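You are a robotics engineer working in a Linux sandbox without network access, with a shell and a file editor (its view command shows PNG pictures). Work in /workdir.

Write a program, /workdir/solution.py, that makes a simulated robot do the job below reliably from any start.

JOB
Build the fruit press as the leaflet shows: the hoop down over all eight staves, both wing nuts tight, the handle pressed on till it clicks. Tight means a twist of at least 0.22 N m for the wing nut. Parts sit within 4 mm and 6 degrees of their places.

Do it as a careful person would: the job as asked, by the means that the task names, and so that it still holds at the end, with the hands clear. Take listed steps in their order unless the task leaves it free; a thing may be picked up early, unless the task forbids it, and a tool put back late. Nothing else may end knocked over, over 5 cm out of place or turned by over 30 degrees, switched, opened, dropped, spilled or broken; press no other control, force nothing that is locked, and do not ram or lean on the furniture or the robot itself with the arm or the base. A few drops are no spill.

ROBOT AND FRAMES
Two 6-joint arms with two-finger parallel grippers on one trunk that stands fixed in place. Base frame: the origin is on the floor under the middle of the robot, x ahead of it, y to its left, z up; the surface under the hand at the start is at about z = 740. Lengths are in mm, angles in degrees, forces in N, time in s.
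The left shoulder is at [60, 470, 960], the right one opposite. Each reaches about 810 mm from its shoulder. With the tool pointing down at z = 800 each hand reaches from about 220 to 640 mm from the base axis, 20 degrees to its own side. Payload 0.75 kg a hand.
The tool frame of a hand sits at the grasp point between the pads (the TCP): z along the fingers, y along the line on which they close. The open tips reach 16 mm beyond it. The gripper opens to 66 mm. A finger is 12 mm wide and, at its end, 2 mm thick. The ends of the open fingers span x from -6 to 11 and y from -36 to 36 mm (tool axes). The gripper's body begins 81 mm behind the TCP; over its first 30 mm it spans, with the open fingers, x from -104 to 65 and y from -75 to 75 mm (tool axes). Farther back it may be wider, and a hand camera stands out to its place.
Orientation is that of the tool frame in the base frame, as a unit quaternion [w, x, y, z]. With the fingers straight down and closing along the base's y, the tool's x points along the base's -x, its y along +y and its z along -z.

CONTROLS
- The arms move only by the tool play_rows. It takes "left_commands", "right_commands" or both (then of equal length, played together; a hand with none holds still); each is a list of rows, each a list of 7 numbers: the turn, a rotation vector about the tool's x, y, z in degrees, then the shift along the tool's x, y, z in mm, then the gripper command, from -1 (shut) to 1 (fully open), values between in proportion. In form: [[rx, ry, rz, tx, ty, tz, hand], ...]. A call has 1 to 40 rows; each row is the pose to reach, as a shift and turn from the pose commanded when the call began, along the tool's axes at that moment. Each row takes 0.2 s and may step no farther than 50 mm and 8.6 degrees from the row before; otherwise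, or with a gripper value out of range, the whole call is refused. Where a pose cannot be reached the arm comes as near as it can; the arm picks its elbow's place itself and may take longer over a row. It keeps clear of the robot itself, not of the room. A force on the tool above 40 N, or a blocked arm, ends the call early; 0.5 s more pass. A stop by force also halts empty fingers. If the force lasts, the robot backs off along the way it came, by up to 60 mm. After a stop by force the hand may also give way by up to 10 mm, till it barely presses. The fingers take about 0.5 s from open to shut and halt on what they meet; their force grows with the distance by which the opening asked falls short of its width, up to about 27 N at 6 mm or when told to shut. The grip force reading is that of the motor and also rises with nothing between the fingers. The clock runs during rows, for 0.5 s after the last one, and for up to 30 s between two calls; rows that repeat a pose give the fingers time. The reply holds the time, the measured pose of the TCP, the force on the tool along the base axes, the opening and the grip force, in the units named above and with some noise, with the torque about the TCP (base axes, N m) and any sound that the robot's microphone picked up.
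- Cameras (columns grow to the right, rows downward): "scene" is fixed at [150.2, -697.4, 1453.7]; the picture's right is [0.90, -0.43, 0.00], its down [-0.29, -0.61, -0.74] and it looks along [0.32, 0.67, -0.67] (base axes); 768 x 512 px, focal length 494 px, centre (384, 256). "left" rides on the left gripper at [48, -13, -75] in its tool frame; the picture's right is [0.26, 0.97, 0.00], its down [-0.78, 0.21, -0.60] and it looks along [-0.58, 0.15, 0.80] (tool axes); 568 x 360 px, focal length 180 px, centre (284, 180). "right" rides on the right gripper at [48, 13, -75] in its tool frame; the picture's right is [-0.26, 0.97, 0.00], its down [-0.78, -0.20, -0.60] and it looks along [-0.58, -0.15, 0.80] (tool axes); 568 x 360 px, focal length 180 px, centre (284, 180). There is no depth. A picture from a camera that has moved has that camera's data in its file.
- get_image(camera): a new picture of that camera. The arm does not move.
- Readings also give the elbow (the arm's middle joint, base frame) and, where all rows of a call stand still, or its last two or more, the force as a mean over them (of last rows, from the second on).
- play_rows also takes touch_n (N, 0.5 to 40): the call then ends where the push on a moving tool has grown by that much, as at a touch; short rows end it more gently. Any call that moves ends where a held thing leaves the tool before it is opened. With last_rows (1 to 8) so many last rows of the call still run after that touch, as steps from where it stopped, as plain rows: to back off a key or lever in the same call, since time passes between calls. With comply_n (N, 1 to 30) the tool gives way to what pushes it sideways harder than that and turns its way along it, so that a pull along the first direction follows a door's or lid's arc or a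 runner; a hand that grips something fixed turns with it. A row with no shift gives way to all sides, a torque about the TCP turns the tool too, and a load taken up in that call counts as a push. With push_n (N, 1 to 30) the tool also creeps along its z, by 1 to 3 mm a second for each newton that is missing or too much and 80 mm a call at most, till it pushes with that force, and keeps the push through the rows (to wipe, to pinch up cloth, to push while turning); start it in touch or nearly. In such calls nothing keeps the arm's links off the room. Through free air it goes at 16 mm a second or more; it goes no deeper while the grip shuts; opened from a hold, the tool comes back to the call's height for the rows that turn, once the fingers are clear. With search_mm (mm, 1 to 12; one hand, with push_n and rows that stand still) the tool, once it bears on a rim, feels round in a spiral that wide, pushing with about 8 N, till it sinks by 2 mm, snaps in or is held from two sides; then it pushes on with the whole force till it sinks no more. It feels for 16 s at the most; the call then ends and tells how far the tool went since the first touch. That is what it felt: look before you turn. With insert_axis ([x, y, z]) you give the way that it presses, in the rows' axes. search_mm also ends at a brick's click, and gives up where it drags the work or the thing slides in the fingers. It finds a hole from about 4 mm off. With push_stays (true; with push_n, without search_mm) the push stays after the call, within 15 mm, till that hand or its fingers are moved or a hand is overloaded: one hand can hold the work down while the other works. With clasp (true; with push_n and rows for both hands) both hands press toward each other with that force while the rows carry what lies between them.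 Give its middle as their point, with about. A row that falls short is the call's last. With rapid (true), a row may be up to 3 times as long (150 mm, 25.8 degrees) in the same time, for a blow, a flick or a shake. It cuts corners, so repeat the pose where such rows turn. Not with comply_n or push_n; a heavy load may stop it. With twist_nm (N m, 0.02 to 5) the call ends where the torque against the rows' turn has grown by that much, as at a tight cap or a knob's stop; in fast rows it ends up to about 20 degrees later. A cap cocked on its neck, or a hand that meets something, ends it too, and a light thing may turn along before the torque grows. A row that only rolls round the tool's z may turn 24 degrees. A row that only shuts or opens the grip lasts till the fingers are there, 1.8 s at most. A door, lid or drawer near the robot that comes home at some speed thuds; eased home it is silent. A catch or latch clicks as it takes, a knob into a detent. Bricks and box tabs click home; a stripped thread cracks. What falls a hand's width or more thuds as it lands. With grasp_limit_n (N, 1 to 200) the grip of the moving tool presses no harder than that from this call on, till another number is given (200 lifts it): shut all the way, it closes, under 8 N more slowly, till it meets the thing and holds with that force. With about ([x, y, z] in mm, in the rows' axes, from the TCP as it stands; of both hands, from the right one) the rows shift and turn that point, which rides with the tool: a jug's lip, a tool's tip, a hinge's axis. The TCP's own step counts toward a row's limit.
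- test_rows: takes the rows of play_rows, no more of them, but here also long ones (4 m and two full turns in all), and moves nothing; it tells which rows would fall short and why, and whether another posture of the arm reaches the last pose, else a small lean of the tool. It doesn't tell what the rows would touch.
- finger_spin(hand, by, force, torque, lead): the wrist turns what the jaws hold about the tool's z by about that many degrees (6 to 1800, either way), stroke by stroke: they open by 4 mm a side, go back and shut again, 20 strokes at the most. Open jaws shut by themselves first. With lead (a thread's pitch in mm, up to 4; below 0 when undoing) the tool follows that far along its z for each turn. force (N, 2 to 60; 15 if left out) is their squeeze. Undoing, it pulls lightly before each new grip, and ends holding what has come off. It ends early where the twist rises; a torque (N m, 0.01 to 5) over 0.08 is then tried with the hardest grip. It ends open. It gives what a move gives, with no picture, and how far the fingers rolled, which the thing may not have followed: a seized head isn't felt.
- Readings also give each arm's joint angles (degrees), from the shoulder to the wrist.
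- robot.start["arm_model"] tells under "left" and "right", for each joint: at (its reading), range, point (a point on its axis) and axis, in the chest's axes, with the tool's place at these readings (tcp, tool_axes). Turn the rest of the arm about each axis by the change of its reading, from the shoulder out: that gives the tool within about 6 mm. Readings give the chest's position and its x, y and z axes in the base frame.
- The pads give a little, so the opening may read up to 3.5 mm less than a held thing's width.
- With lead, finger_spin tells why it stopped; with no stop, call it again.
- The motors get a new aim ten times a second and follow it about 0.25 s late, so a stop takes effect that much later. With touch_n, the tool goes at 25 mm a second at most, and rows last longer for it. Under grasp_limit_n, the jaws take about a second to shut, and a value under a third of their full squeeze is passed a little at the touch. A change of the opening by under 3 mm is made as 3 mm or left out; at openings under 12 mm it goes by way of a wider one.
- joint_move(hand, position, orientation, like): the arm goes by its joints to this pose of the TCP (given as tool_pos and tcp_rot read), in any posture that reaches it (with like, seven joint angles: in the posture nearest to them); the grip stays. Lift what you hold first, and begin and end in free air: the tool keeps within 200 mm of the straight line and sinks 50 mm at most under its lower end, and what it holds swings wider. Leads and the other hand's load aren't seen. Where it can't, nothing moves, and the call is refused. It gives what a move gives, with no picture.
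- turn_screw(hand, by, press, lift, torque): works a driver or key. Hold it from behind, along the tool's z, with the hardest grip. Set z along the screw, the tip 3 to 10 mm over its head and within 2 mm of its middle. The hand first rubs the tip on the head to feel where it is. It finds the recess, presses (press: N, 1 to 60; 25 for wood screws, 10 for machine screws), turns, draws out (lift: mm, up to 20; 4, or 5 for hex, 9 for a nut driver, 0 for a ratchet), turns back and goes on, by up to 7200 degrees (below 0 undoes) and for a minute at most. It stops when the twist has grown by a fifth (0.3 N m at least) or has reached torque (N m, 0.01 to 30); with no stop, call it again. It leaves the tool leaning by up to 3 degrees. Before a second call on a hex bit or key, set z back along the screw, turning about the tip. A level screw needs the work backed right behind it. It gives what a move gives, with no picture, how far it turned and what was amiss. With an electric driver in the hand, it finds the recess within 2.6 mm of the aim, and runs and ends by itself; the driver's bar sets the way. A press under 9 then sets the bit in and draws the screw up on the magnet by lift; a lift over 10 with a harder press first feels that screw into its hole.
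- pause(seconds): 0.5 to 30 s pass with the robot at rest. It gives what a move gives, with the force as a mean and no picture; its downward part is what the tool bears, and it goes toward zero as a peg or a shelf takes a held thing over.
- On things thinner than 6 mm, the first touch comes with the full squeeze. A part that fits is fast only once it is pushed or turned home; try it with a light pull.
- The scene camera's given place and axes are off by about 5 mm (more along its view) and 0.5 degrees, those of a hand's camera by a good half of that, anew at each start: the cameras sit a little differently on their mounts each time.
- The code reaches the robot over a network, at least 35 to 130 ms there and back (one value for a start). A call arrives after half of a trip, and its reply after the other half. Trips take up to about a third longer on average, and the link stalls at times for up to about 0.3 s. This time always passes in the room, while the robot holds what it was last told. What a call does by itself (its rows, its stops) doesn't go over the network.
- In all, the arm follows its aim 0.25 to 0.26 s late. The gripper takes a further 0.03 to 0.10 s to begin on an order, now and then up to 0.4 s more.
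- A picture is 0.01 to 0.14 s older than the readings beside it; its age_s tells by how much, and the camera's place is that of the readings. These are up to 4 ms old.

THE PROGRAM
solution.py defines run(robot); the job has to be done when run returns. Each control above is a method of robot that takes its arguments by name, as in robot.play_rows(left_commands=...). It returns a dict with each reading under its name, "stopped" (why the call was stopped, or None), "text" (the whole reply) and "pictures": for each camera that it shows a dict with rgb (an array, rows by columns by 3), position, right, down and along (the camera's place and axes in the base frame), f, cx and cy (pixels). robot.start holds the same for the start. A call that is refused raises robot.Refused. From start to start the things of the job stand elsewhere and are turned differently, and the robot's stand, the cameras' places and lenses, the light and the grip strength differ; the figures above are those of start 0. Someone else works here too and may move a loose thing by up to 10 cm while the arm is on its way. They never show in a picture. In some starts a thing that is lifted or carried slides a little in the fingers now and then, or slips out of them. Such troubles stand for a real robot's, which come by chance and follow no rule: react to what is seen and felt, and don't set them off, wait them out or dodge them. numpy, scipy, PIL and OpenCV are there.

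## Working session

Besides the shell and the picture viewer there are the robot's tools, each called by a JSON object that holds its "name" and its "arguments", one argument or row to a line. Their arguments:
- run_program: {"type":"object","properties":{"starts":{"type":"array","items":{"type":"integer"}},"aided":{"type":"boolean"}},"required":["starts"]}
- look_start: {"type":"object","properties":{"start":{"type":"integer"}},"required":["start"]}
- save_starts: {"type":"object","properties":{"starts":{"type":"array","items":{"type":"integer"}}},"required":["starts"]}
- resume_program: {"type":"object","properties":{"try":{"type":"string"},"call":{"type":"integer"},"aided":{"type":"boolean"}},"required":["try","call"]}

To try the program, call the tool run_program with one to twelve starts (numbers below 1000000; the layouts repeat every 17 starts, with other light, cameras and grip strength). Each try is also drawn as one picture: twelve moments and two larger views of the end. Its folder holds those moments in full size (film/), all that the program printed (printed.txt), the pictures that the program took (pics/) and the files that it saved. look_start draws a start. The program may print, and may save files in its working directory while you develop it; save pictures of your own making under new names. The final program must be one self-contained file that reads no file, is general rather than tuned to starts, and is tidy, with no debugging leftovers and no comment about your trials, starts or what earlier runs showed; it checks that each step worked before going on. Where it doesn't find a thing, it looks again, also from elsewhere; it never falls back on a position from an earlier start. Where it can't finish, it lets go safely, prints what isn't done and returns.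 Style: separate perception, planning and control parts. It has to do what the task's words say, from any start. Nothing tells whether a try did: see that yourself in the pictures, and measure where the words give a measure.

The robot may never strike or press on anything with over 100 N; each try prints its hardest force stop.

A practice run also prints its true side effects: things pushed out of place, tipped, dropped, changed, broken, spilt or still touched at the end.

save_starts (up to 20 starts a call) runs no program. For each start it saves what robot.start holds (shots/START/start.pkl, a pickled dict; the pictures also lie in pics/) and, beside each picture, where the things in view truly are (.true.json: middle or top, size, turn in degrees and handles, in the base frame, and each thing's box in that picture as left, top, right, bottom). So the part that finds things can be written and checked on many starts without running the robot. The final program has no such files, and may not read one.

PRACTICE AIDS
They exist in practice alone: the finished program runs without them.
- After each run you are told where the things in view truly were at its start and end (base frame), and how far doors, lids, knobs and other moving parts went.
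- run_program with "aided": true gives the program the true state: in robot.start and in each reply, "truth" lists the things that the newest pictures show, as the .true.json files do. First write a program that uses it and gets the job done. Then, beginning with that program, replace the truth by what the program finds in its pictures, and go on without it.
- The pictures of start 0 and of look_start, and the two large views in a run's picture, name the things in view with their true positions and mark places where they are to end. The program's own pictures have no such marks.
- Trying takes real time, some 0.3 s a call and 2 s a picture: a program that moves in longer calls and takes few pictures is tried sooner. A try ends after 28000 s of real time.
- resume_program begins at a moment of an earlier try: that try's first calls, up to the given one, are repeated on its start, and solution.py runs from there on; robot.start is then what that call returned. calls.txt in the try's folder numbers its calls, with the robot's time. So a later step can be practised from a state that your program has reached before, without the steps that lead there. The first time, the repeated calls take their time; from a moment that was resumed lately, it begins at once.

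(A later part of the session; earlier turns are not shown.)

```bash
cd /workdir; cat src/d_view.py src/e_track.py src/e_where.py
```

```text
# =============================================================================
# Perception: pictures, and the fitting of shapes to them
# =============================================================================

def ramp(value, low, high):
    return np.clip((value - low) / (high - low), 0, 1)


def camera_of(picture):
    axes = np.c_[picture["right"], picture["down"], picture["along"]]
    return pose(Rotation.from_matrix(axes).as_matrix(), picture["position"])


def sample(image, pixels):
    pixels = pixels.astype(np.float32)
    return cv2.remap(image, pixels[..., 0], pixels[..., 1], cv2.INTER_LINEAR, borderMode=cv2.BORDER_REPLICATE)


class View:
    """One picture with its camera, its gradients and a map of each colour."""

    def __init__(self, picture, camera=None, tool=None, gap=None):
        self.camera = camera_of(picture) if camera is None else camera
        self.tool, self.gap = tool, gap
        self.f = picture["f"]
        self.middle = np.array([picture["cx"], picture["cy"]]) - 0.5
        self.rgb = np.asarray(picture["rgb"], np.float32)
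        self.size = self.rgb.shape[:2]
        smooth = cv2.GaussianBlur(self.rgb, (0, 0), 0.6)
        level = 45 + 0.5 * cv2.GaussianBlur(self.rgb.max(2), (0, 0), 2.0)[..., None]
        self.slopes = [cv2.Scharr(smooth, -1, dx, 1 - dx, scale=1 / 32) / level for dx in (1, 0)]
        self.hidden = np.zeros(self.size, np.uint8)
        if tool is not None:
            self.hide(fingers_at(tool, gap), 3)
        self.cues = self._colour_maps(smooth)

    def _colour_maps(self, smooth):
        rows, columns = np.mgrid[0:self.size[0]:4, 0:self.size[1]:4]
        spots = self.on_plane(np.stack([columns, rows], -1), TABLE_Z)
        colours = smooth[rows, columns]
        plain = (self.hidden[rows, columns] == 0) & (np.ptp(colours, axis=-1) < 0.4 * colours.max(-1))
        table = plain & (np.abs(spots[..., 0] - 460) < 200) & (np.abs(spots[..., 1]) < 560)
        chosen = colours[table if table.sum() > 200 else self.hidden[rows, columns] == 0]
        chosen = chosen[chosen.sum(1) >= np.percentile(chosen.sum(1), 35)]
        self.balanced = smooth / np.maximum(np.median(chosen, axis=0), 1)
        r, g, b = cv2.split(self.balanced.astype(np.float32))
        redness, yellowness = (r - g) / (r + g + 0.08), (g - b) / (g + b + 0.08)
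        pits = 1 - g / (cv2.morphologyEx(g, cv2.MORPH_CLOSE, np.ones((7, 7), np.uint8)) + 1e-3)
        yellow = ramp(yellowness, 0.09, 0.16) * ramp(redness, 0.30, 0.22) * ramp(r, 0.15, 0.25)
        return {"red": ramp(redness, 0.16, 0.28),
                "wood": yellow * ramp(redness, 0.01, 0.05),
                "brass": yellow * ramp(yellowness, 0.16, 0.30),
                "black": ramp(np.maximum(r, g), 0.62, 0.38) * ramp(redness, 0.3, 0.2),
                "speckled": ramp(cv2.blur(np.minimum(pits, 0.12), (5, 5)), 0.01, 0.06)}

    def project(self, points):
        local = apply(inv(self.camera), points)
        return self.middle + self.f * local[..., :2] / np.maximum(local[..., 2:], 1.0)

    def rays(self, pixels):
        local = (np.asarray(pixels, float) - self.middle) / self.f
        return np.concatenate([local, np.ones_like(local[..., :1])], -1) @ self.camera[:3, :3].T

    def on_plane(self, pixels, z):
        rays = self.rays(pixels)
        return self.camera[:3, 3] + rays * (z - self.camera[2, 3]) / np.minimum(rays[..., 2:], -1e-3)

    def shows(self, pixels, margin=2):
        x, y = np.round(pixels).astype(int).T
        inside = (x >= margin) & (y >= margin) & (x < self.size[1] - margin) & (y < self.size[0] - margin)
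        inside[inside] = self.hidden[y[inside], x[inside]] == 0
        return inside

    def mask(self, shape, place, colour=None):
        """The pixels that a shape, or its bodies of one colour, would cover."""
        local = apply(inv(self.camera) @ place, shape.vertices)
        pixels = np.clip(self.project(apply(place, shape.vertices)), -2e4, 2e4)
        corners = local[shape.triangles]
        facing = (np.cross(corners[:, 1] - corners[:, 0], corners[:, 2] - corners[:, 0]) * corners[:, 0]).sum(1) < 0
        facing &= corners[..., 2].min(1) > 2
        if colour in shape.colours:
            facing &= shape.triangle_tint == shape.colours.index(colour)
        image = np.zeros(self.size, np.uint8)
        for triangle in np.round(pixels[shape.triangles[facing]] * 16).astype(np.int32):
            cv2.fillConvexPoly(image, triangle, 1, shift=4)
        return image

    def covered(self, things, margin):
        masks = [self.mask(shape, place) for shape, place in things] + [np.zeros(self.size, np.uint8)]
        return cv2.dilate(np.bitwise_or.reduce(masks), np.ones((2 * margin + 1,) * 2, np.uint8))

    def hide(self, things, margin):
        """Leaves what lies behind these things out of all later fits."""
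        self.hidden |= self.covered(things, margin)


def blocked(points, corners):
    """Which points lie behind any of the triangles; all in the camera's frame."""
    normals = np.cross(corners[:, 1] - corners[:, 0], corners[:, 2] - corners[:, 0])
    offsets = (normals * corners[:, 0]).sum(1)
    corners, normals, offsets = corners[offsets < 0], normals[offsets < 0], offsets[offsets < 0]
    rays = unit(points).astype(np.float32)
    within = np.ones((len(points), len(corners)), bool)
    for k in range(3):
        within &= rays @ np.cross(corners[:, k], corners[:, (k + 1) % 3]).astype(np.float32).T < 0
    ray, face = np.nonzero(within)
    reach = offsets[face] / np.minimum((rays[ray] * normals[face]).sum(1), -1e-9)
    result = np.zeros(len(points), bool)
    result[ray[reach < norm(points[ray], axis=1) - 0.8]] = True
    return result


class Outline:
    """The edge points of a shape that a view should show, and the edges found near them."""

    def __init__(self, view, shape, place, reach, others=()):
        self.view = view
        local = inv(view.camera) @ place
        points = apply(local, shape.points)
        facing = np.einsum("nkj,nj->nk", shape.normals @ local[:3, :3].T, unit(points))
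        limb = (facing[:, 0] < 0) != (facing[:, 1] < 0)
        pixels = view.project(apply(place, shape.points))
        index = np.flatnonzero((limb | shape.sharp & (facing.min(1) < 0)) & (points[:, 2] > 15) & view.shows(pixels))
        corners = np.vstack([apply(inv(view.camera) @ at, body.vertices)[body.triangles]
                             for body, at in [(shape, place), *others]])
        self.index = index = index[~blocked(points[index], corners)]
        self.points, self.pixels = shape.points[index], pixels[index]
        self.count = len(index)
        if not self.count:
            return
        steps = view.project(apply(place, self.points + 0.1 * shape.steps[index])) - self.pixels
        self.weight = np.minimum(norm(steps, axis=1) * 10 / 3.0, 1.0)
        self.across = unit(steps[:, ::-1] * (1, -1))
        offsets = np.arange(-reach - 2, reach + 3)
        line = self.pixels[:, None] + offsets[:, None] * self.across[:, None]
        self._find_edges(line, offsets)
        self._weigh_by_colour(line, shape, place, others)

    def _find_edges(self, line, offsets):
        slope_x, slope_y = (sample(slope, line) for slope in self.view.slopes)
        nx, ny = self.across[:, 0, None, None], self.across[:, 1, None, None]
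        strength = norm(slope_x * nx + slope_y * ny, axis=2)
        straight = strength - 0.7 * norm(slope_y * nx - slope_x * ny, axis=2)
        before, here, after = strength[:, 1:-3], strength[:, 2:-2], strength[:, 3:-1]
        peak = (here > before) & (here >= after) & (sample(self.view.hidden, line[:, 2:-2]) == 0)
        self.offsets = offsets[2:-2] + 0.5 * (after - before) / np.maximum(2 * here - before - after, 1e-6) * peak
        self.merit = peak * (0.7 * ramp(straight[:, 2:-2], 0.012, 0.05) + 0.3 * ramp(straight[:, 2:-2], 0.05, 0.2))

    def _weigh_by_colour(self, line, shape, place, others):
        """An edge counts for less where the colours beside it are not the expected ones."""
        self.border = np.zeros(self.count, bool)
        for tint, colour in enumerate(shape.colours):
            mine = shape.tint[self.index] == tint
            if colour not in self.view.cues or not mine.any():
                continue
            mask = self.view.mask(shape, place, colour)
            for body, at in others:
                if colour in body.colours:
                    mask |= self.view.mask(body, at, colour)
            cue = sample(self.view.cues[colour], line[mine])
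            sides = [sample(mask, (self.pixels[mine] + s * self.across[mine])[:, None]) for s in (-2.0, 2.0)]
            for covered, seen in zip(sides, (cue[:, :-4], cue[:, 4:])):
                self.merit[mine] *= np.where(covered > 0, 0.15 + 0.85 * seen, 1 - 0.7 * seen)
            self.border[mine] = (sides[0] != sides[1])[:, 0]

    def moved(self, place):
        return ((self.view.project(apply(place, self.points)) - self.pixels) * self.across).sum(1)

    def match(self, place, blur):
        """Each point's distance to the edges near it, and how much that counts."""
        gaps = self.offsets - self.moved(place)[:, None]
        shares = self.merit * np.exp(-0.5 * (gaps / blur) ** 2)
        total = shares.sum(1)
        return (shares * gaps).sum(1) / (total + 1e-9), total / (total + 0.15) * self.weight

    def jacobian(self, place):
        local = inv(self.view.camera) @ place
        points = apply(local, self.points)
        depth = np.maximum(points[:, 2:], 1.0)
        pull = np.c_[self.across, -(self.across * points[:, :2]).sum(1, keepdims=True) / depth] * self.view.f / depth
        pull = pull @ local[:3, :3]
        return np.c_[pull, np.radians(np.cross(self.points, pull))]


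def spread(place, shifts, turns, frame=None):
    """The covariance of a pose's twist, from errors along and about the axes of a frame."""
    frame = pose(position=place[:3, 3]) if frame is None else frame
    local = inv(place) @ frame
    lever = np.radians(np.cross(local[:3, :3].T, -local[:3, 3]).T)
    mapping = np.block([[local[:3, :3], lever], [np.zeros((3, 3)), local[:3, :3]]])
    mapping = mapping * np.r_[np.broadcast_to(shifts, 3), np.broadcast_to(turns, 3)]
    return mapping @ mapping.T + 1e-6 * np.eye(6)


class Fit:
    """A shape's pose as fitted to the edges in one or more views, held by a prior.

    seen is how much of its outline should show, and support the share of that which does;
    it counts for less where the edges that run in some one direction are missing.
    """

    def __init__(self, views, shape, prior, covariance, others=(), start=None, blurs=(3.0, 1.6, 0.8)):
        self.place = prior if start is None else start
        self.support, self.seen = 0.0, 0.0
        stiffness = inv(covariance)
        for blur in blurs:
            outlines = [Outline(view, shape, self.place, int(2.5 * blur) + 1, others) for view in views]
            self.outlines = outlines = [outline for outline in outlines if outline.count > 3]
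            if not outlines:
                return
            for share in (1.0, 1.0, 0.9, 0.8, 0.7, 0.7):
                normal, pull = stiffness.copy(), -stiffness @ twist(inv(prior) @ self.place)
                for outline in outlines:
                    gaps, weights = outline.match(self.place, blur * share)
                    weights = weights / max(blur, 1.0) ** 2 * np.where(outline.border, 1.0, min(1.0, 1 / blur))
                    jacobian = outline.jacobian(self.place)
                    normal += jacobian.T @ (jacobian * weights[:, None])
                    pull += jacobian.T @ (gaps * weights)
                self.place = self.place @ untwist(np.linalg.solve(normal, pull))
        self.seen = sum(outline.weight.sum() for outline in outlines)
        matched = np.concatenate([outline.match(self.place, 0.7)[1] for outline in outlines])
        across = np.vstack([outline.across for outline in outlines])
        found, wanted = (across.T @ (across * weights[:, None])
                         for weights in (matched, np.concatenate([outline.weight for outline in outlines])))
        weakest = np.linalg.eigvals(inv(wanted + 2 * np.eye(2)) @ found).real.min()
        self.support = min(matched.sum() / self.seen, 1.5 * weakest)

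    def shows(self, least):
        return self.seen > 25 and self.support > least


def slide_match(view, shape, place, reach, colour):
    """Slides a shape's patch of one colour over the picture; gives the best pose and its score."""
    mask = view.mask(shape, place, colour)
    if mask.sum() < 12:
        return place, -1.0
    width = int(np.clip(0.2 * np.sqrt(mask.sum()), 2, 7))
    template = mask * 2.0 - cv2.dilate(mask, np.ones((2 * width + 1,) * 2, np.uint8))
    x, y, w, h = cv2.boundingRect((template != 0).astype(np.uint8))
    evidence = np.pad((2 * view.cues[colour] - 1) * (view.hidden == 0), reach).astype(np.float32)
    patch = template[y:y + h, x:x + w].astype(np.float32)
    scores = cv2.matchTemplate(evidence[y:y + h + 2 * reach, x:x + w + 2 * reach], patch, cv2.TM_CCORR)
    steps = np.arange(-reach, reach + 1) / reach
    scores = scores / np.abs(patch).sum() - 0.03 * (steps[:, None] ** 2 + steps ** 2)
    row, column = np.unravel_index(scores.argmax(), scores.shape)
    pixel = np.array([columns.mean(), rows.mean()])
    old, new = unit(view.rays(np.array([pixel, pixel + (column - reach, row - reach)])))
    distance = norm(apply(place, shape.centre) - view.camera[:3, 3])
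    return shift(*(new - old) * distance) @ place, scores.max()



def nearby(thing, things):
    return [(item.shape, item.place) for item in things if item is not thing and norm(item.centre - thing.centre) < 260]


def best_fit(view, shape, prior, covariance, others, starts, blurs, enough):
    """Fits from one start after another, till a fit is good enough."""
    best = None
    for start in starts:
        fit = Fit([view], shape, prior, covariance, others, start, blurs)
        if best is None or fit.support > best.support:
            best = fit
        if best.support > enough:
            break
    return best


def scattered(place, covariance, count):
    steps = np.random.default_rng(0).multivariate_normal(np.zeros(6), covariance, count)
    return [place] + [place @ untwist(step) for step in steps]


def track(view, thing, others, shifts=1.5, turns=0.4):
    """Fits a thing near where it is taken to be; the hand's own pose may be off by so much."""
    prior = thing.levelled()
    centre = shift(*thing.centre)
    covariance = (spread(prior, shifts, turns, view.tool)
                  + spread(prior, (thing.doubt, thing.doubt, 0), (0, 0, 60 * thing.doubt / thing.shape.radius), centre))
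    distance = norm(thing.centre - view.camera[:3, 3])
    reach = view.f * norm([thing.doubt / distance, shifts / distance, math.radians(turns)])
    starts = scattered(thing.place, covariance, 4)
    if reach > 4 and thing.colour in view.cues:
        starts.insert(0, slide_match(view, thing.shape, thing.place, int(3 * reach), thing.colour)[0])
    blurs = [blur for blur in (7.0, 4.5) if blur < 1.3 * reach] + [2.8, 1.6, 0.9]
    return best_fit(view, thing.shape, prior, covariance, others, starts, blurs, 0.62)


def track_resting(view, thing, others, **doubts):
    """The fit and the rest of a thing that may have rolled over; a wrong rest also shows as a wrong height."""
    def merit(pair):
        fit, twin = pair
        height = (apply(fit.place, twin.shape.centre) - apply(twin.levelled(), twin.shape.centre))[2]
        return fit.support - 0.004 * height ** 2

    fit, twin = max([(track(view, twin, others, **doubts), twin) for twin in (thing, *thing.tumbled())], key=merit)
    return fit, twin.rest


def track_held(view, thing, held, others, slacks):
    """Fits a thing in the fingers near a pose in the tool's frame; each slack lets it have slid farther."""
    prior, best = view.tool @ held, None
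    for slack in slacks:
        covariance = slack ** 2 * spread(prior, (3.0, 0.6, 3.0), (1.5, 4.0, 2.5), view.tool @ shift(3, 0, 8))
        blurs = [blur for blur in (7.0, 4.5, 2.8) if blur < 5 * slack] + [1.6, 0.9]
        starts = scattered(prior, covariance, int(5 * slack))
        fit = best_fit(view, thing.kind.fitted, prior, covariance, others, starts, blurs, 0.7)
        if best is None or fit.shows(max(0.45, best.support + 0.12)):
            best = fit
        if best.shows(0.6):
            break
    return best


def track_spun(view, nut):
    """Fits a nut on its post, whichever way it has been turned."""
    covariance = spread(nut.place, (nut.doubt, nut.doubt, max(nut.doubt, 1)), (1, 1, 200), shift(*nut.centre))
    starts = [nut.place @ rot_z(angle) for angle in range(0, 180, 12)]
    return best_fit(view, nut.shape, nut.place, covariance, (), starts, (4.5, 2.8, 1.6, 0.9)[nut.doubt < 1.5:], 0.75)


def sits_alike(thing, place):
    """Whether a seen pose is the thing's noted one, within what a picture can tell."""
    miss, change = apply(place, thing.shape.centre) - thing.centre, turn_of(inv(thing.place) @ place)
    tilt, yaw = thing.kind.play
    return norm(miss[:2]) < 3.5 and abs(miss[2]) < 4.5 and norm(change[:2]) < tilt and abs(change[2]) < yaw


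def clutter(view, patch, tool, points, weights):
    """How much of a patch of a hand's view would be filled by points, 4 mm apart, if the tool were elsewhere."""
    points = apply(view.tool @ inv(tool), points)
    depths = apply(inv(view.camera), points)[:, 2]
    x, y = np.round(view.project(points)).astype(int).T
    inside = (depths > 20) & (x >= 0) & (y >= 0) & (x < view.size[1]) & (y < view.size[0])
    areas = weights[inside] * (4 * view.f / depths[inside]) ** 2
    return areas @ patch[y[inside], x[inside]] / (2 * patch.sum())


MAP_STEP = 2.0
MAP = np.stack(np.meshgrid(np.arange(140, 820, MAP_STEP), np.arange(-760, 760, MAP_STEP), indexing="ij"), -1)


def overview(views, colour, height, known):
    """How much the views agree on a colour at each spot of a level slice; known things are left out."""
    spots = np.concatenate([MAP, np.full((*MAP.shape[:2], 1), TABLE_Z + height)], -1).astype(np.float32)
    total, weights = 0.0, 0.0
    for view in views:
        local = apply(inv(view.camera), spots)
        pixels = view.middle + view.f * local[..., :2] / np.maximum(local[..., 2:], 1.0)
        open_part = np.pad(1 - (view.hidden | view.covered(known, 3))[1:-1, 1:-1], 1)
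        weight = sample(open_part, pixels) * (local[..., 2] > 20) * (view.f ** 2 / (local ** 2).sum(-1)) ** 1.5
        total, weights = total + weight * (2 * sample(view.cues[colour], pixels) - 1), weights + weight
    return (total / (weights + 0.004)).astype(np.float32)


def table_front(views):
    """How far ahead of the robot the table begins."""
    beyond = np.maximum.reduce([overview(views, colour, 0, ()) for colour in ("red", "wood", "black")])
    profile = np.median(beyond[:100, np.abs(MAP[0, :, 1]) < 350], axis=1)
    return MAP[np.argmax(profile[:-6] - profile[6:]) + 3, 0, 0]


def outline_from_above(kind, place):
    """A template of a part's patch of colour as seen from above, with a border, and the patch's height."""
    shape, half = kind.shape, int(kind.shape.radius / MAP_STEP) + 8
    mine = shape.triangles[[kind.colour not in shape.colours or shape.colours[tint] == kind.colour
                            for tint in shape.triangle_tint]]
    corners = apply(place, shape.vertices)[mine] - (*apply(place, shape.centre)[:2], 0)
    mask = np.zeros((2 * half + 1,) * 2, np.uint8)
    for triangle in np.round((corners[..., 1::-1] / MAP_STEP + half) * 16).astype(np.int32):
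        cv2.fillConvexPoly(mask, triangle, 1, shift=4)
    border = cv2.dilate(mask, np.ones((13, 13), np.uint8)) - cv2.dilate(mask, np.ones((3, 3), np.uint8))
    areas = np.abs(np.cross(corners[:, 1] - corners[:, 0], corners[:, 2] - corners[:, 0])[:, 2])
    return (mask / mask.sum() - border / border.sum()).astype(np.float32) / 2, np.average(corners[..., 2].mean(1), weights=areas)


def guesses(kind, rest, views, known, count):
    """The likeliest spots for a part that rests so, each with a score and its likeliest poses."""
    yaws = np.arange(0, 360 / (len(kind.symmetry) if rest[2, 2] > 0.99 else 1), 15 if kind.shape.radius < 40 else 7.5)
    templates = [outline_from_above(kind, rot_z(yaw) @ rest) for yaw in yaws]
    evidence = overview(views, kind.colour, templates[0][1], known)
    scores = np.array([cv2.filter2D(evidence, -1, template) for template, _ in templates])
    best = scores.max(0)
    for _ in range(count):
        cell = np.unravel_index(best.argmax(), best.shape)
        spot, by_yaw = MAP[cell], scores[(slice(None), *cell)]
        places = [on_table(*spot, yaw) @ shift(*-apply(rest, kind.shape.centre)[:2]) @ rest
                  for yaw in yaws[np.argsort(-by_yaw)]]
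        yield float(best[cell]), places
        best[norm(MAP - spot, axis=-1) < kind.shape.radius] = -1
        if best.max() < by_yaw.max() - 0.2:
            return


def clearest(views, thing, things, count):
    """The views that show most of a thing."""
    def pixels(view):
        distance = norm(thing.centre - view.camera[:3, 3])
        before = [(item.shape, item.place) for item in things
                  if item is not thing and norm(item.centre - view.camera[:3, 3]) < distance]
        mask = view.mask(thing.shape, thing.place)
        return np.count_nonzero(mask > (view.hidden | view.covered(before, 0))) if mask.any() else 0

    areas = np.array([pixels(view) for view in views])
    return [views[k] for k in np.argsort(-areas)[:count] if areas[k] > max(40, 0.25 * areas.max())]


def confirm(thing, views, things, **doubts):
    """Fits a guessed thing to the views that show it best, and tells how well its edges agree with them."""
    fits = [track(view, thing, nearby(thing, things), **doubts) for view in clearest(views, thing, things, 3)]
    if not any(fit.seen for fit in fits):
        return 0.0
    thing.place = max(fits, key=lambda fit: fit.support ** 3 * fit.seen).place
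    thing.place = thing.levelled()
    return np.average([fit.support for fit in fits], weights=[fit.seen for fit in fits])


def candidates(kind, views, things, **doubts):
    """Where a part of this kind may be, apart from the known things, each with its merit."""
    known = [(thing.shape, thing.place) for thing in things]
    for rest in kind.rests:
        for score, places in guesses(kind, rest, views, known, 3):
            tried = []
            for place in places:
                if score > 0.25 and all(norm(turn_of(inv(place) @ earlier)) > kind.confusion for earlier in tried):
                    tried += [place @ same for same in kind.symmetry]
                    thing = Thing(kind, place, rest, 4.0)
                    yield score, confirm(thing, views, things, **doubts), thing


def find(kind, views, things, **doubts):
    """The likeliest part of this kind that is not among the known things; None if the views show none."""
    found = [(score + support, thing) for score, support, thing in candidates(kind, views, things, **doubts)
             if support > 0.4 and score + support > 0.85]
    return max(found, key=lambda pair: pair[0])[1] if found else None


def fit_errors(views, sightings, foot):
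    """The errors of both arms' readings and the foot's pose, from the foot's poses in the tools' frames."""
    doubts = np.tile([0.7, 0.7, 0.7, 2.5, 2.0, 2.5, 4, 4, 4, 1.5, 1.5, 1.5], 2)

    def residuals(x):
        errors = dict(zip(HANDS, x[:24].reshape(2, 12)))
        misses = [twist(inv(true_tool(view.hand, view.joints, errors[view.hand])) @ on_table(*x[24:]) @ inv(seen))
                  for view, seen in zip(views, sightings)]
        return np.r_[(np.array(misses) / (1, 1, 1, 0.2, 0.2, 0.2)).ravel(), x[:24] / doubts]

    x = least_squares(residuals, np.r_[np.zeros(24), planar(foot)], loss="soft_l1", f_scale=2.0).x
    return dict(zip(HANDS, x[:24].reshape(2, 12))), on_table(*x[24:])


def calibrate(views, foot):
    """Finds the errors of the arms' readings from their views of the foot, and corrects the views; or gives None."""
    for doubt, shifts, turns in ((6.0, 5.0, 3.0), (2.0, 2.5, 1.0), (1.0, 1.5, 0.5)):
        foot.doubt = doubt
        fits = {view: track(view, foot, (), shifts, turns) for view in views}
        good = [view for view in views if fits[view].support > 0.5 and fits[view].seen > 150]
        if not good:
            return None
        errors, foot.place = fit_errors(good, [inv(view.tool) @ fits[view].place for view in good], foot.place)
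        for view in views:
            tool = true_tool(view.hand, view.joints, errors[view.hand])
            view.camera, view.tool = tool @ inv(view.tool) @ view.camera, tool
    return errors if all(sum(view.hand == hand for view in good) >= 3 for hand in HANDS) else None
```

```bash
cd /workdir; cat src/f_plan.py
```

```text
# =============================================================================
# Planning: clearances, grasps, routes, and where to draw the foot
# =============================================================================

TRAVEL_MARGIN, STOP_COST = 22.0, 5.0
STATION = (360.0, 0.0, 90.0)
STAND = np.array([(x, y, z) for x in (150, 185) for y in range(-600, 601, 15) for z in (745, 765, 785)], float)


def cloud_of(things):
    return np.vstack([STAND] + [apply(thing.place, thing.shape.cloud) for thing in things])


def arm_clearance(hand, joints, solid, cloud, limit):
    forearm = elbow_of(hand, joints) @ rot_y(joints[2] - CRANK)
    return min(solid.clearance(forward(hand, joints), cloud, limit), FOREARM_SOLID.clearance(forearm, cloud, limit))


def posture_cost(hand, tools):
    """How awkward the worst of these poses is for the arm; infinite if one is out of reach."""
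    reach = max(stretch(hand, tool) for tool in tools)
    if reach > FULL_REACH - 3:
        return np.inf
    joints = np.array([inverse(hand, tool) for tool in tools])
    if not all(allowed(row + way * 1.5) for row in joints for way in (-1, 1)):
        return np.inf
    strains = [(reach - 555) / 25, (40 - joints[:, 4].min()) / 12, (np.abs(joints[:, 5]).max() - 130) / 30,
               np.abs(joints[:, 3]).max() / 70, (joints[:, 1].max() - 62) / 3, angle_between(tools[0][:3, 2], -UP) / 60]
    return (np.maximum(strains, 0) ** 2).sum()


class Berth:
    """A pose in which a thing may be left, on a base or on the table.  The base guides it from the height of entry."""

    def __init__(self, base, local, entry=0.0, cost=0.0):
        self.base, self.local, self.entry, self.cost = base, local, entry, cost
        self.lift = max(30.0, entry + 20)

    @property
    def place(self):
        return self.base.place @ self.local if self.base else self.local

    def holds(self, thing):
        return thing.seat is self.base and norm(apply(self.place, thing.shape.centre) - thing.centre) < 12


def berths(kind, base, local, entry=0.0, cost=0.0):
    return [Berth(base, local @ same, entry, cost) for same in kind.symmetry]


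def pockets(foot):
    return [berths(KINDS["stave"], foot, rot_z(-90) @ same @ shift(0, POCKET_RADIUS, FLOOR_Z), WALL_TOP - FLOOR_Z)
            for same in turns(8)]


def slots(rack):
    return [berths(KINDS["stave"], rack, shift(x, y, 11.5), 14.5) for x, y in RACK_SLOTS]


def all_holds(kind):
    return {(hand, grasp): grasp.cost for hand in HANDS for grasp in kind.grasps}


def nearest_hand(point):
    return min(HANDS, key=lambda hand: norm(point - SHOULDER[hand]))


class Stance:
    """The hand at a berth, to take or leave a thing there: whether it fits, and how wide it may open."""

    def __init__(self, hand, grasp, berth, taking):
        self.hand, self.grasp, self.berth, self.place = hand, grasp, berth, berth.place
        self.tilt, self.cost, self.opening = UPRIGHT if taking or grasp.tilt is None else grasp.tilt, np.inf, None
        if self.tilt is not UPRIGHT and (berth.base or self.place[2, 2] < 0.99):
            return
        self.tool = self.place @ self.tilt @ (grasp.approach if taking else grasp.tool)
        if self.tool[2, 2] < -0.4 and stretch(hand, self.tool) < FULL_REACH:
            self.tools = [self.tool, shift(z=berth.lift) @ self.tool, self.tool @ shift(z=-25), self.tool @ shift(z=-55)]
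            self.cost = berth.cost + posture_cost(hand, self.tools)

    def check(self, around, own):
        """Adds the cost of tight room, among the things around and at the part itself."""
        whole = np.vstack([around, apply(self.place @ self.tilt, own)])
        joints = [inverse(self.hand, tool) for tool in self.tools]
        shut = gripper_solid(self.hand, round(self.grasp.width))
        carried = arm_clearance(self.hand, joints[1], shut, around, 8)
        best = np.inf
        for spare in (36, 24) if self.grasp.skew else (24, 16, 10, 7):
            opening = min(round(self.grasp.width) + spare, 66)
            solid = gripper_solid(self.hand, opening)
            room = min([carried] + [arm_clearance(self.hand, joints[k], solid, whole, 8) for k in (0, 2, 3)])
            cost = ((8 - room) / 3) ** 2 if room > 1.0 else np.inf
            if cost < best:
                best, self.opening = cost, opening
            if room >= 8 or carried <= 1.0:
                break
        self.cost += best
        return self


def cheapest(stances, around, own, bound=np.inf):
    """The cheapest of the stances that the hand has room for; None if there is none under the bound."""
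    best, patience = None, 6
    for stance in sorted(stances, key=lambda stance: stance.cost):
        patience -= best is not None
        if stance.cost >= bound or patience < 0:
            break
        if stance.check(around, own).cost < bound:
            best, bound = stance, stance.cost
    return best


class Errand:
    """The ways to leave a thing at any of some berths: the best stance for each hand and grasp."""

    def __init__(self, kind, targets, around, holds):
        self.kind, self.around, self.ends = kind, around, []
        for (hand, grasp), cost in holds.items():
            end = cheapest([Stance(hand, grasp, berth, False) for berth in targets], around, kind.shape.cloud)
            if end:
                end.cost += cost
                self.ends.append(end)
        self.ends.sort(key=lambda end: end.cost)

    def transfer(self, origins):
        """The cost and the two stances of the best way from one of these berths."""
        best = np.inf, None, None
        for end in self.ends:
            start = cheapest([Stance(end.hand, end.grasp, berth, True) for berth in origins],
                             self.around, self.kind.shape.cloud, best[0] - end.cost)
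            if start:
                best = start.cost + end.cost, start, end
        return best


def plan_transfer(thing, targets, stops, others, last_holds, holds, content):
    """The first transfer on the best way to one of the targets; it is the only one if that costs less than content.

    stops gives berths at which the thing may change hands or grasps, in groups that differ only by its symmetry.
    """
    here = inv(thing.seat.place) @ thing.place if thing.seat else thing.place
    around, origins = cloud_of(others), berths(thing.kind, thing.seat, here, thing.entry)
    errand = Errand(thing.kind, targets, around, last_holds)
    best = errand.transfer(origins)
    for _ in range(2):
        if best[0] < content:
            break
        onward = [(group, errand.transfer(group)[0]) for group in stops()]
        errand = Errand(thing.kind, [Berth(berth.base, berth.local, berth.entry, cost + STOP_COST)
                                     for group, cost in onward if cost < best[0] for berth in group], around, holds)
        best, content = min(best, errand.transfer(origins), key=lambda way: way[0]), 3 * content
    return best


def sweep(first, second, step=1.5):
    count = int(np.abs((second - first) * (1, 1, 1, 0.6, 0.6, 0.4)).max() / step) + 1
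    return [first + (second - first) * (k + 1) / count for k in range(count)]


def postures_near(hand, joints, count):
    """Postures by which an arm may get away from this one: none, the plain ones, or so many chance ones."""
    if count != 1:
        return joints + np.random.default_rng(0).normal((0, -12, 5, 0, 0, 0), (8, 10, 15, 12, 15, 15), (count, 6))
    tool = forward(hand, joints)
    moves = [shift(z=50) @ tool, shift(z=100) @ tool, tool @ shift(z=-70)]
    moves += [shift(*side[:2, 0] * 30, 20) @ tool for side in turns(8)]
    straight = [inverse(hand, moved) for moved in moves if reachable(hand, moved)]
    return straight + [np.clip(posture + (0, -angle, 0, 0, angle, 0), *(JOINT_RANGE + (1, -1)).T)
                       for posture in [joints] + straight[:3] for angle in (9, 18, 30)]


def plan_route(hand, start, goal, solid, cloud, widening):
    """Postures from start to goal that keep clear of the cloud, the more so the farther from the ends; or None."""
    ends = [(forward(hand, joints)[:3, 3], arm_clearance(hand, joints, solid, cloud, TRAVEL_MARGIN))
            for joints in (start, goal)]

    def clear(joints):
        point = forward(hand, joints)[:3, 3]
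        margin = min([TRAVEL_MARGIN] + [room - 3 + widening * max(0, norm(point - end) - 25) for end, room in ends])
        return arm_clearance(hand, joints, solid, cloud, TRAVEL_MARGIN + 1) >= margin

    @functools.cache
    def free(first, second):
        steps = sweep(nodes[first], nodes[second])
        return all(clear(joints) for joints in steps[len(steps) // 2::6] + steps)

    nodes = [start, goal]
    for count in (0, 1, 150):
        nodes += [joints for end in (start, goal) for joints in postures_near(hand, end, count)
                  if allowed(joints) and joints[2] > CRANK + 15 and clear(joints)]
        lengths = norm((np.array(nodes)[:, None] - nodes) * (1, 1, 1, 0.4, 0.4, 0.2), axis=-1) + 2
        for _ in range(400):
            before, route = dijkstra(lengths, indices=1, return_predecessors=True)[1], [0]
            while before[route[-1]] >= 0:
                route.append(before[route[-1]])
            shut = next((leg for leg in zip(route, route[1:]) if not free(*sorted(leg))), None)
            if len(route) == 1:
                break
            if not shut:
                return [nodes[k] for k in route[1:]]
            lengths[shut] = lengths[shut[::-1]] = 0
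    return None


def handy_places(thing, hand, others, front, rest, keep_out=np.zeros((0, 2))):
    """Free places on the table from which a hand can take a thing with ease, each as a group of berths."""
    spots = np.array([(x, y) for x in range(290, 561, 15) for y in range(-555, 511, 15)], float)
    size = norm((apply(rest, thing.shape.vertices) - apply(rest, thing.shape.centre))[:, :2], axis=1).max()
    room = distance_map(np.vstack([cloud_of(others)[:, :2], keep_out]))[cells_of(spots)] - size
    reach = norm(spots - SHOULDER[hand][:2], axis=1)
    cost = ((np.maximum(70 - room, 0) / 20) ** 2 + (np.maximum(np.abs(reach - 420) - 70, 0) / 35) ** 2
            + norm(spots - thing.centre[:2], axis=1) / 300 + (np.maximum(np.abs(spots[:, 1]) - 450, 0) / 70) ** 2)
    cost[(room < 20) | (reach > 600) | (spots[:, 0] - size < max(front + 25, 255))] = np.inf
    groups = []
    for _ in range(7):
        spot, least = spots[cost.argmin()], cost.min()
        for yaw in (0, 35, -35, 70, -70)[:1 if len(thing.kind.symmetry) > 4 else 5] if np.isfinite(least) else ():
            place = on_table(*spot, heading(spot - SHOULDER[hand][:2]) - 90 + yaw) @ rest
            place = shift(*(spot - apply(place, thing.shape.centre)[:2])) @ place
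            groups.append(berths(thing.kind, None, place, 0, least + (yaw / 35) ** 2))
        cost[norm(spots - spot, axis=1) < 70] = np.inf
    return groups


def parked(hand):
    return outward(hand, (235, -SENSE[hand] * 440, 1090))


def overlooking(point, target, roll=0.0):
    """The tool at a point, turned so that the target lies in the clear part of its camera's picture."""
    sight = np.asarray(target, float) - point
    lean = min(angle_between(sight, -UP) - 18, 35)
    return shift(*point) @ rot_z(heading(sight)) @ rot_y(-lean) @ POINTING_DOWN @ rot_z(roll)


def survey_poses(hand):
    """Poses high over the table from which a hand's camera sees all of its half and the middle."""
    mirror = np.array([1, -SENSE[hand], 1])
    return [overlooking(point * mirror, (*target, TABLE_Z + 30) * mirror, roll) for point, target, roll in (
        ((300, 430, 1060), (450, 430), 0), ((420, 330, 1050), (660, 330), 0), ((480, 270, 1050), (500, -40), 25),
        ((300, 330, 1060), (480, 0), 0), ((330, 110, 1050), (520, -60), -30), ((290, 20, 1000), (500, -40), 20))]


def lookouts(hand, spot, cloud):
    """Poses from which a hand's camera sees a spot from near by, each from another side."""
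    for side in (0, 55, -55):
        frame = shift(*spot) @ rot_z(heading(SHOULDER[hand] - spot) + side)
        for distance, height in sorted(itertools.product((70, 130, 200, 280), (130, 190, 260, 330)), key=norm):
            tool = overlooking(apply(frame, (distance, 0, height)), spot)
            if tool[0, 3] > 220 and posture_cost(hand, [tool]) < 5 and arm_clearance(
                    hand, inverse(hand, tool), gripper_solid(hand, 66), cloud, 40) > 30:
                yield tool
                break


def plain_pose(view, load, held, goal, solid, others, front):
    """A pose, at or near a goal, in which the hand's camera sees its load before a ground of another colour."""
    hand, cloud = view.hand, cloud_of(others)
    patch = view.covered([(load.shape, view.tool @ held)], 8) > view.hidden
    floor = np.array(list(itertools.product(np.arange(front - 300, front, 8), range(-700, 700, 8), [TABLE_Z])))
    points = np.vstack([floor] + [apply(thing.place, thing.shape.cloud) for thing in others])
    weights = np.concatenate([np.full(len(floor), 3.0)] + [
        np.full(len(thing.shape.cloud), 1.0 if thing.colour == load.colour else 0.1) for thing in others])
    ways = [(clutter(view, patch, goal, points, weights) - 0.05, goal)]
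    for x, y in itertools.product(range(280, 600, 45), range(-450, 451, 45)):
        spot = np.array([x, y, goal[2, 3]])
        tool = shift(*spot) @ rot_z(heading(spot - SHOULDER[hand]) - heading(goal[:3, 3] - SHOULDER[hand])) @ pose(goal[:3, :3])
        detour = (norm(spot - view.tool[:3, 3]) + norm(spot - goal[:3, 3]) - norm((goal - view.tool)[:3, 3])) / 4000
        if detour < ways[0][0] and posture_cost(hand, [tool]) < 8:
            ways.append((clutter(view, patch, tool, points, weights) + detour, tool))
    return next(tool for _, tool in sorted(ways, key=lambda way: way[0])
                if tool is goal or arm_clearance(hand, inverse(hand, tool), solid, cloud, 30) > 25)


def pressing_stance(handle):
    """The hand, and its pose on the handle, that sets the open fingertips on the middle line of the bar."""
    ways = []
    for grasp, same in itertools.product(pinch("bar", (0, 0, 16), 0, 0, 0, range(-30, 31, 2)), turns(2)):
        tips = apply(same @ grasp.tool, FINGERS[1].vertices * (1, 0, 1))
        local = shift(*(0, 0, 16) - tips[tips[:, 2].argmin()]) @ same @ grasp.tool
        tools = [shift(z=height) @ handle.place @ local for height in (0, 25)]
        ways += [(abs(grasp.lean) / 4 + posture_cost(hand, tools), hand, local) for hand in HANDS]
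    return min(ways, key=lambda way: way[0])[1:]


FOOTPRINT = np.array([(0, 0, 86), (100, 0, 20), (-100, 0, 20), (0, 102, 14), (0, -102, 14),
                      *[(x, y, 16) for x in (-70, 70) for y in (-70, 70)]], float)
GRID_CORNER, GRID_SIZE, GRID_STEP = np.array([100.0, -700.0]), (200, 350), 4.0


def cells_of(points):
    cells = np.round((points[..., :2] - GRID_CORNER) / GRID_STEP).astype(int)
    return np.clip(cells[..., 0], 0, GRID_SIZE[0] - 1), np.clip(cells[..., 1], 0, GRID_SIZE[1] - 1)


def distance_map(points):
    """How far each spot of the table is from the nearest of the points, seen from above."""
    free = np.ones(GRID_SIZE, np.uint8)
    free[cells_of(points)] = 0
    return cv2.distanceTransform(free, cv2.DIST_L2, 5) * GRID_STEP


def planar(place):
    return np.array([place[0, 3], place[1, 3], heading(place[:2, 0])])


def spots_on_foot(states, local):
    """Where points of the foot lie for each of its states (x, y, yaw)."""
    spots = (states[..., :1] + 1j * states[..., 1:2]
             + np.exp(1j * np.radians(states[..., 2:])) * (local[:, 0] + 1j * local[:, 1]))
    return np.stack([spots.real, spots.imag], -1)


def foot_room(states, distances):
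    return (distances[cells_of(spots_on_foot(states, FOOTPRINT))] - FOOTPRINT[:, 2]).min(-1)


def swept(states):
    """Points round all that the foot covers in these states, with some room to spare."""
    edge = np.vstack([circle(radius + 8, 0, 24)[:, :2] + (x, y) for x, y, radius in FOOTPRINT] + [(0, 0)])
    return spots_on_foot(np.array(states), edge).reshape(-1, 2)


def softly(excess):
    return np.where(excess < 1.5, excess ** 2, 3 * excess - 2.25)


def station_cost(states, stave_hand, front):
    """How badly the foot stands for the work: both posts have to be in reach from straight above."""
    overhang = np.maximum(front + 26 - spots_on_foot(states, FOOTPRINT[-4:])[..., 0].min(-1), 0)
    posts = spots_on_foot(states, np.array([(POST_X, 0), (-POST_X, 0)]))
    post_reach = np.minimum(*[norm(posts - SHOULDER[hand][:2], axis=-1) for hand in HANDS])
    cost = softly(np.maximum(post_reach - 520, 0) / 12).sum(-1) + (np.maximum(355 - states[..., 0], 0) / 8) ** 2
    for hand in HANDS:
        cost += softly(np.maximum(norm(states[..., :2] - SHOULDER[hand][:2], axis=-1) - 555, 0) / 25)
    toward = SHOULDER[stave_hand][:2] - states[..., :2]
    askew = wrap(np.degrees(np.arctan2(toward[..., 1], toward[..., 0])) - states[..., 2], 180)
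    return cost + (np.maximum(np.abs(askew) - 10, 0) / 25) ** 2 + (overhang / 3) ** 2


def drawn(states, angles, ways, count):
    """The foot's states, 10 mm apart, as its rim is pinched at these angles and drawn these ways."""
    path = [states + 0.0 * np.stack([angles + ways] * 3, -1)]
    for _ in range(count):
        radial = np.radians(path[-1][..., 2] + angles)
        spin = 10 * np.sin(np.radians(ways) - radial) * RIM_RADIUS / (RIM_RADIUS ** 2 + 100.0 ** 2)
        path.append(path[-1] + np.stack([10 * np.cos(np.radians(ways)) + spin * RIM_RADIUS * np.sin(radial),
                                         10 * np.sin(np.radians(ways)) - spin * RIM_RADIUS * np.cos(radial),
                                         np.degrees(spin)], -1))
    return np.stack(path, -2)


def best_rim_stance(foot, hand, angle, around):
    """The best pinch on the foot's rim at this angle; one that is skew to the rim slips more easily."""
    stances = []
    for skew, yaw in itertools.product((0, 7, 14, 21), (90, -90)):
        for grasp in pinch("rim", (0, 0, 0), yaw, 6, 5, range(-30, 31, 10), (skew / 6) ** 2, best=0):
            grasp.tool = grasp.approach = rot_z(angle) @ shift(RIM_RADIUS, 0, RIM_TOP - 4) @ rot_y(skew) @ grasp.tool
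            stances.append(Stance(hand, grasp, Berth(None, foot.place, 0, grasp.cost), True))
    return cheapest(stances, around, foot.shape.cloud)


def has_room(stance, place, around, margin):
    tool = place @ stance.grasp.tool
    return reachable(stance.hand, shift(z=40) @ tool) and reachable(stance.hand, tool) and arm_clearance(
        stance.hand, inverse(stance.hand, tool), gripper_solid(stance.hand, stance.opening), around, 20) > margin


def too_soft(hand, paths, angles, ways):
    """Where a pull runs too far across the line to the shoulder: an arm is soft that way, the more so far out."""
    radial = np.radians(paths[..., 2] + angles[..., None])
    offsets = paths[..., 0] + 1j * paths[..., 1] + RIM_RADIUS * np.exp(1j * radial) - complex(*SHOULDER[hand][:2])
    across = np.abs(np.sin(np.angle(offsets) - np.radians(ways)[:, None]))
    return np.maximum.accumulate(across > (410 / np.abs(offsets)) ** 2, -1)


def plan_draw(foot, fixed, loose, stave_hand, front):
    """The best next pull on the foot: its stance, the states on the way, and the things that lie in it; or None."""
    angles, ways = np.arange(0, 360, 10.0), np.arange(0, 360, 4.0)
    fixed = cloud_of(fixed)
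    paths = drawn(planar(foot.place), angles[:, None], ways, 30)
    cost = station_cost(paths, stave_hand, front)
    cost[cost > cost[0, 0, 0] - 1.5] = np.inf
    cost += 0.03 * np.arange(31)
    room = foot_room(paths, distance_map(fixed))
    cost[np.minimum.accumulate(room, -1) < min(25, room[0, 0, 0] - 2)] = np.inf
    touched = {}
    for thing in loose:
        room = foot_room(paths, distance_map(apply(thing.place, thing.shape.cloud)))
        touched[thing] = np.minimum.accumulate(room, -1) < min(22, room[0, 0, 0] - 2)
        cost += touched[thing] * {"nut": 0.3, "disc": 0.3}.get(thing.name, 4.0)
    cost = np.array([np.where(too_soft(hand, paths, angles[:, None], ways), np.inf, cost) for hand in HANDS])
    stances = {}
    while np.isfinite(cost.min()):
        side, row, way, count = np.unravel_index(cost.argmin(), cost.shape)
        if (side, row) not in stances:
            stance = stances[side, row] = best_rim_stance(foot, HANDS[side], angles[row], fixed)
            cost[side, row] += 0.6 * max(stance.cost - 5, 0) if stance else np.inf
            continue
        stance, path = stances[side, row], paths[row, way, :count + 1]
        cramped = [k for k, state in enumerate(path) if not has_room(stance, on_table(*state), fixed, 10)]
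        if not cramped:
            return stance, path, [thing for thing in touched if touched[thing][row, way, count]]
        cost[side, row, np.arange(way - 2, way + 3) % len(ways), cramped[0]:] = np.inf
    return None
```

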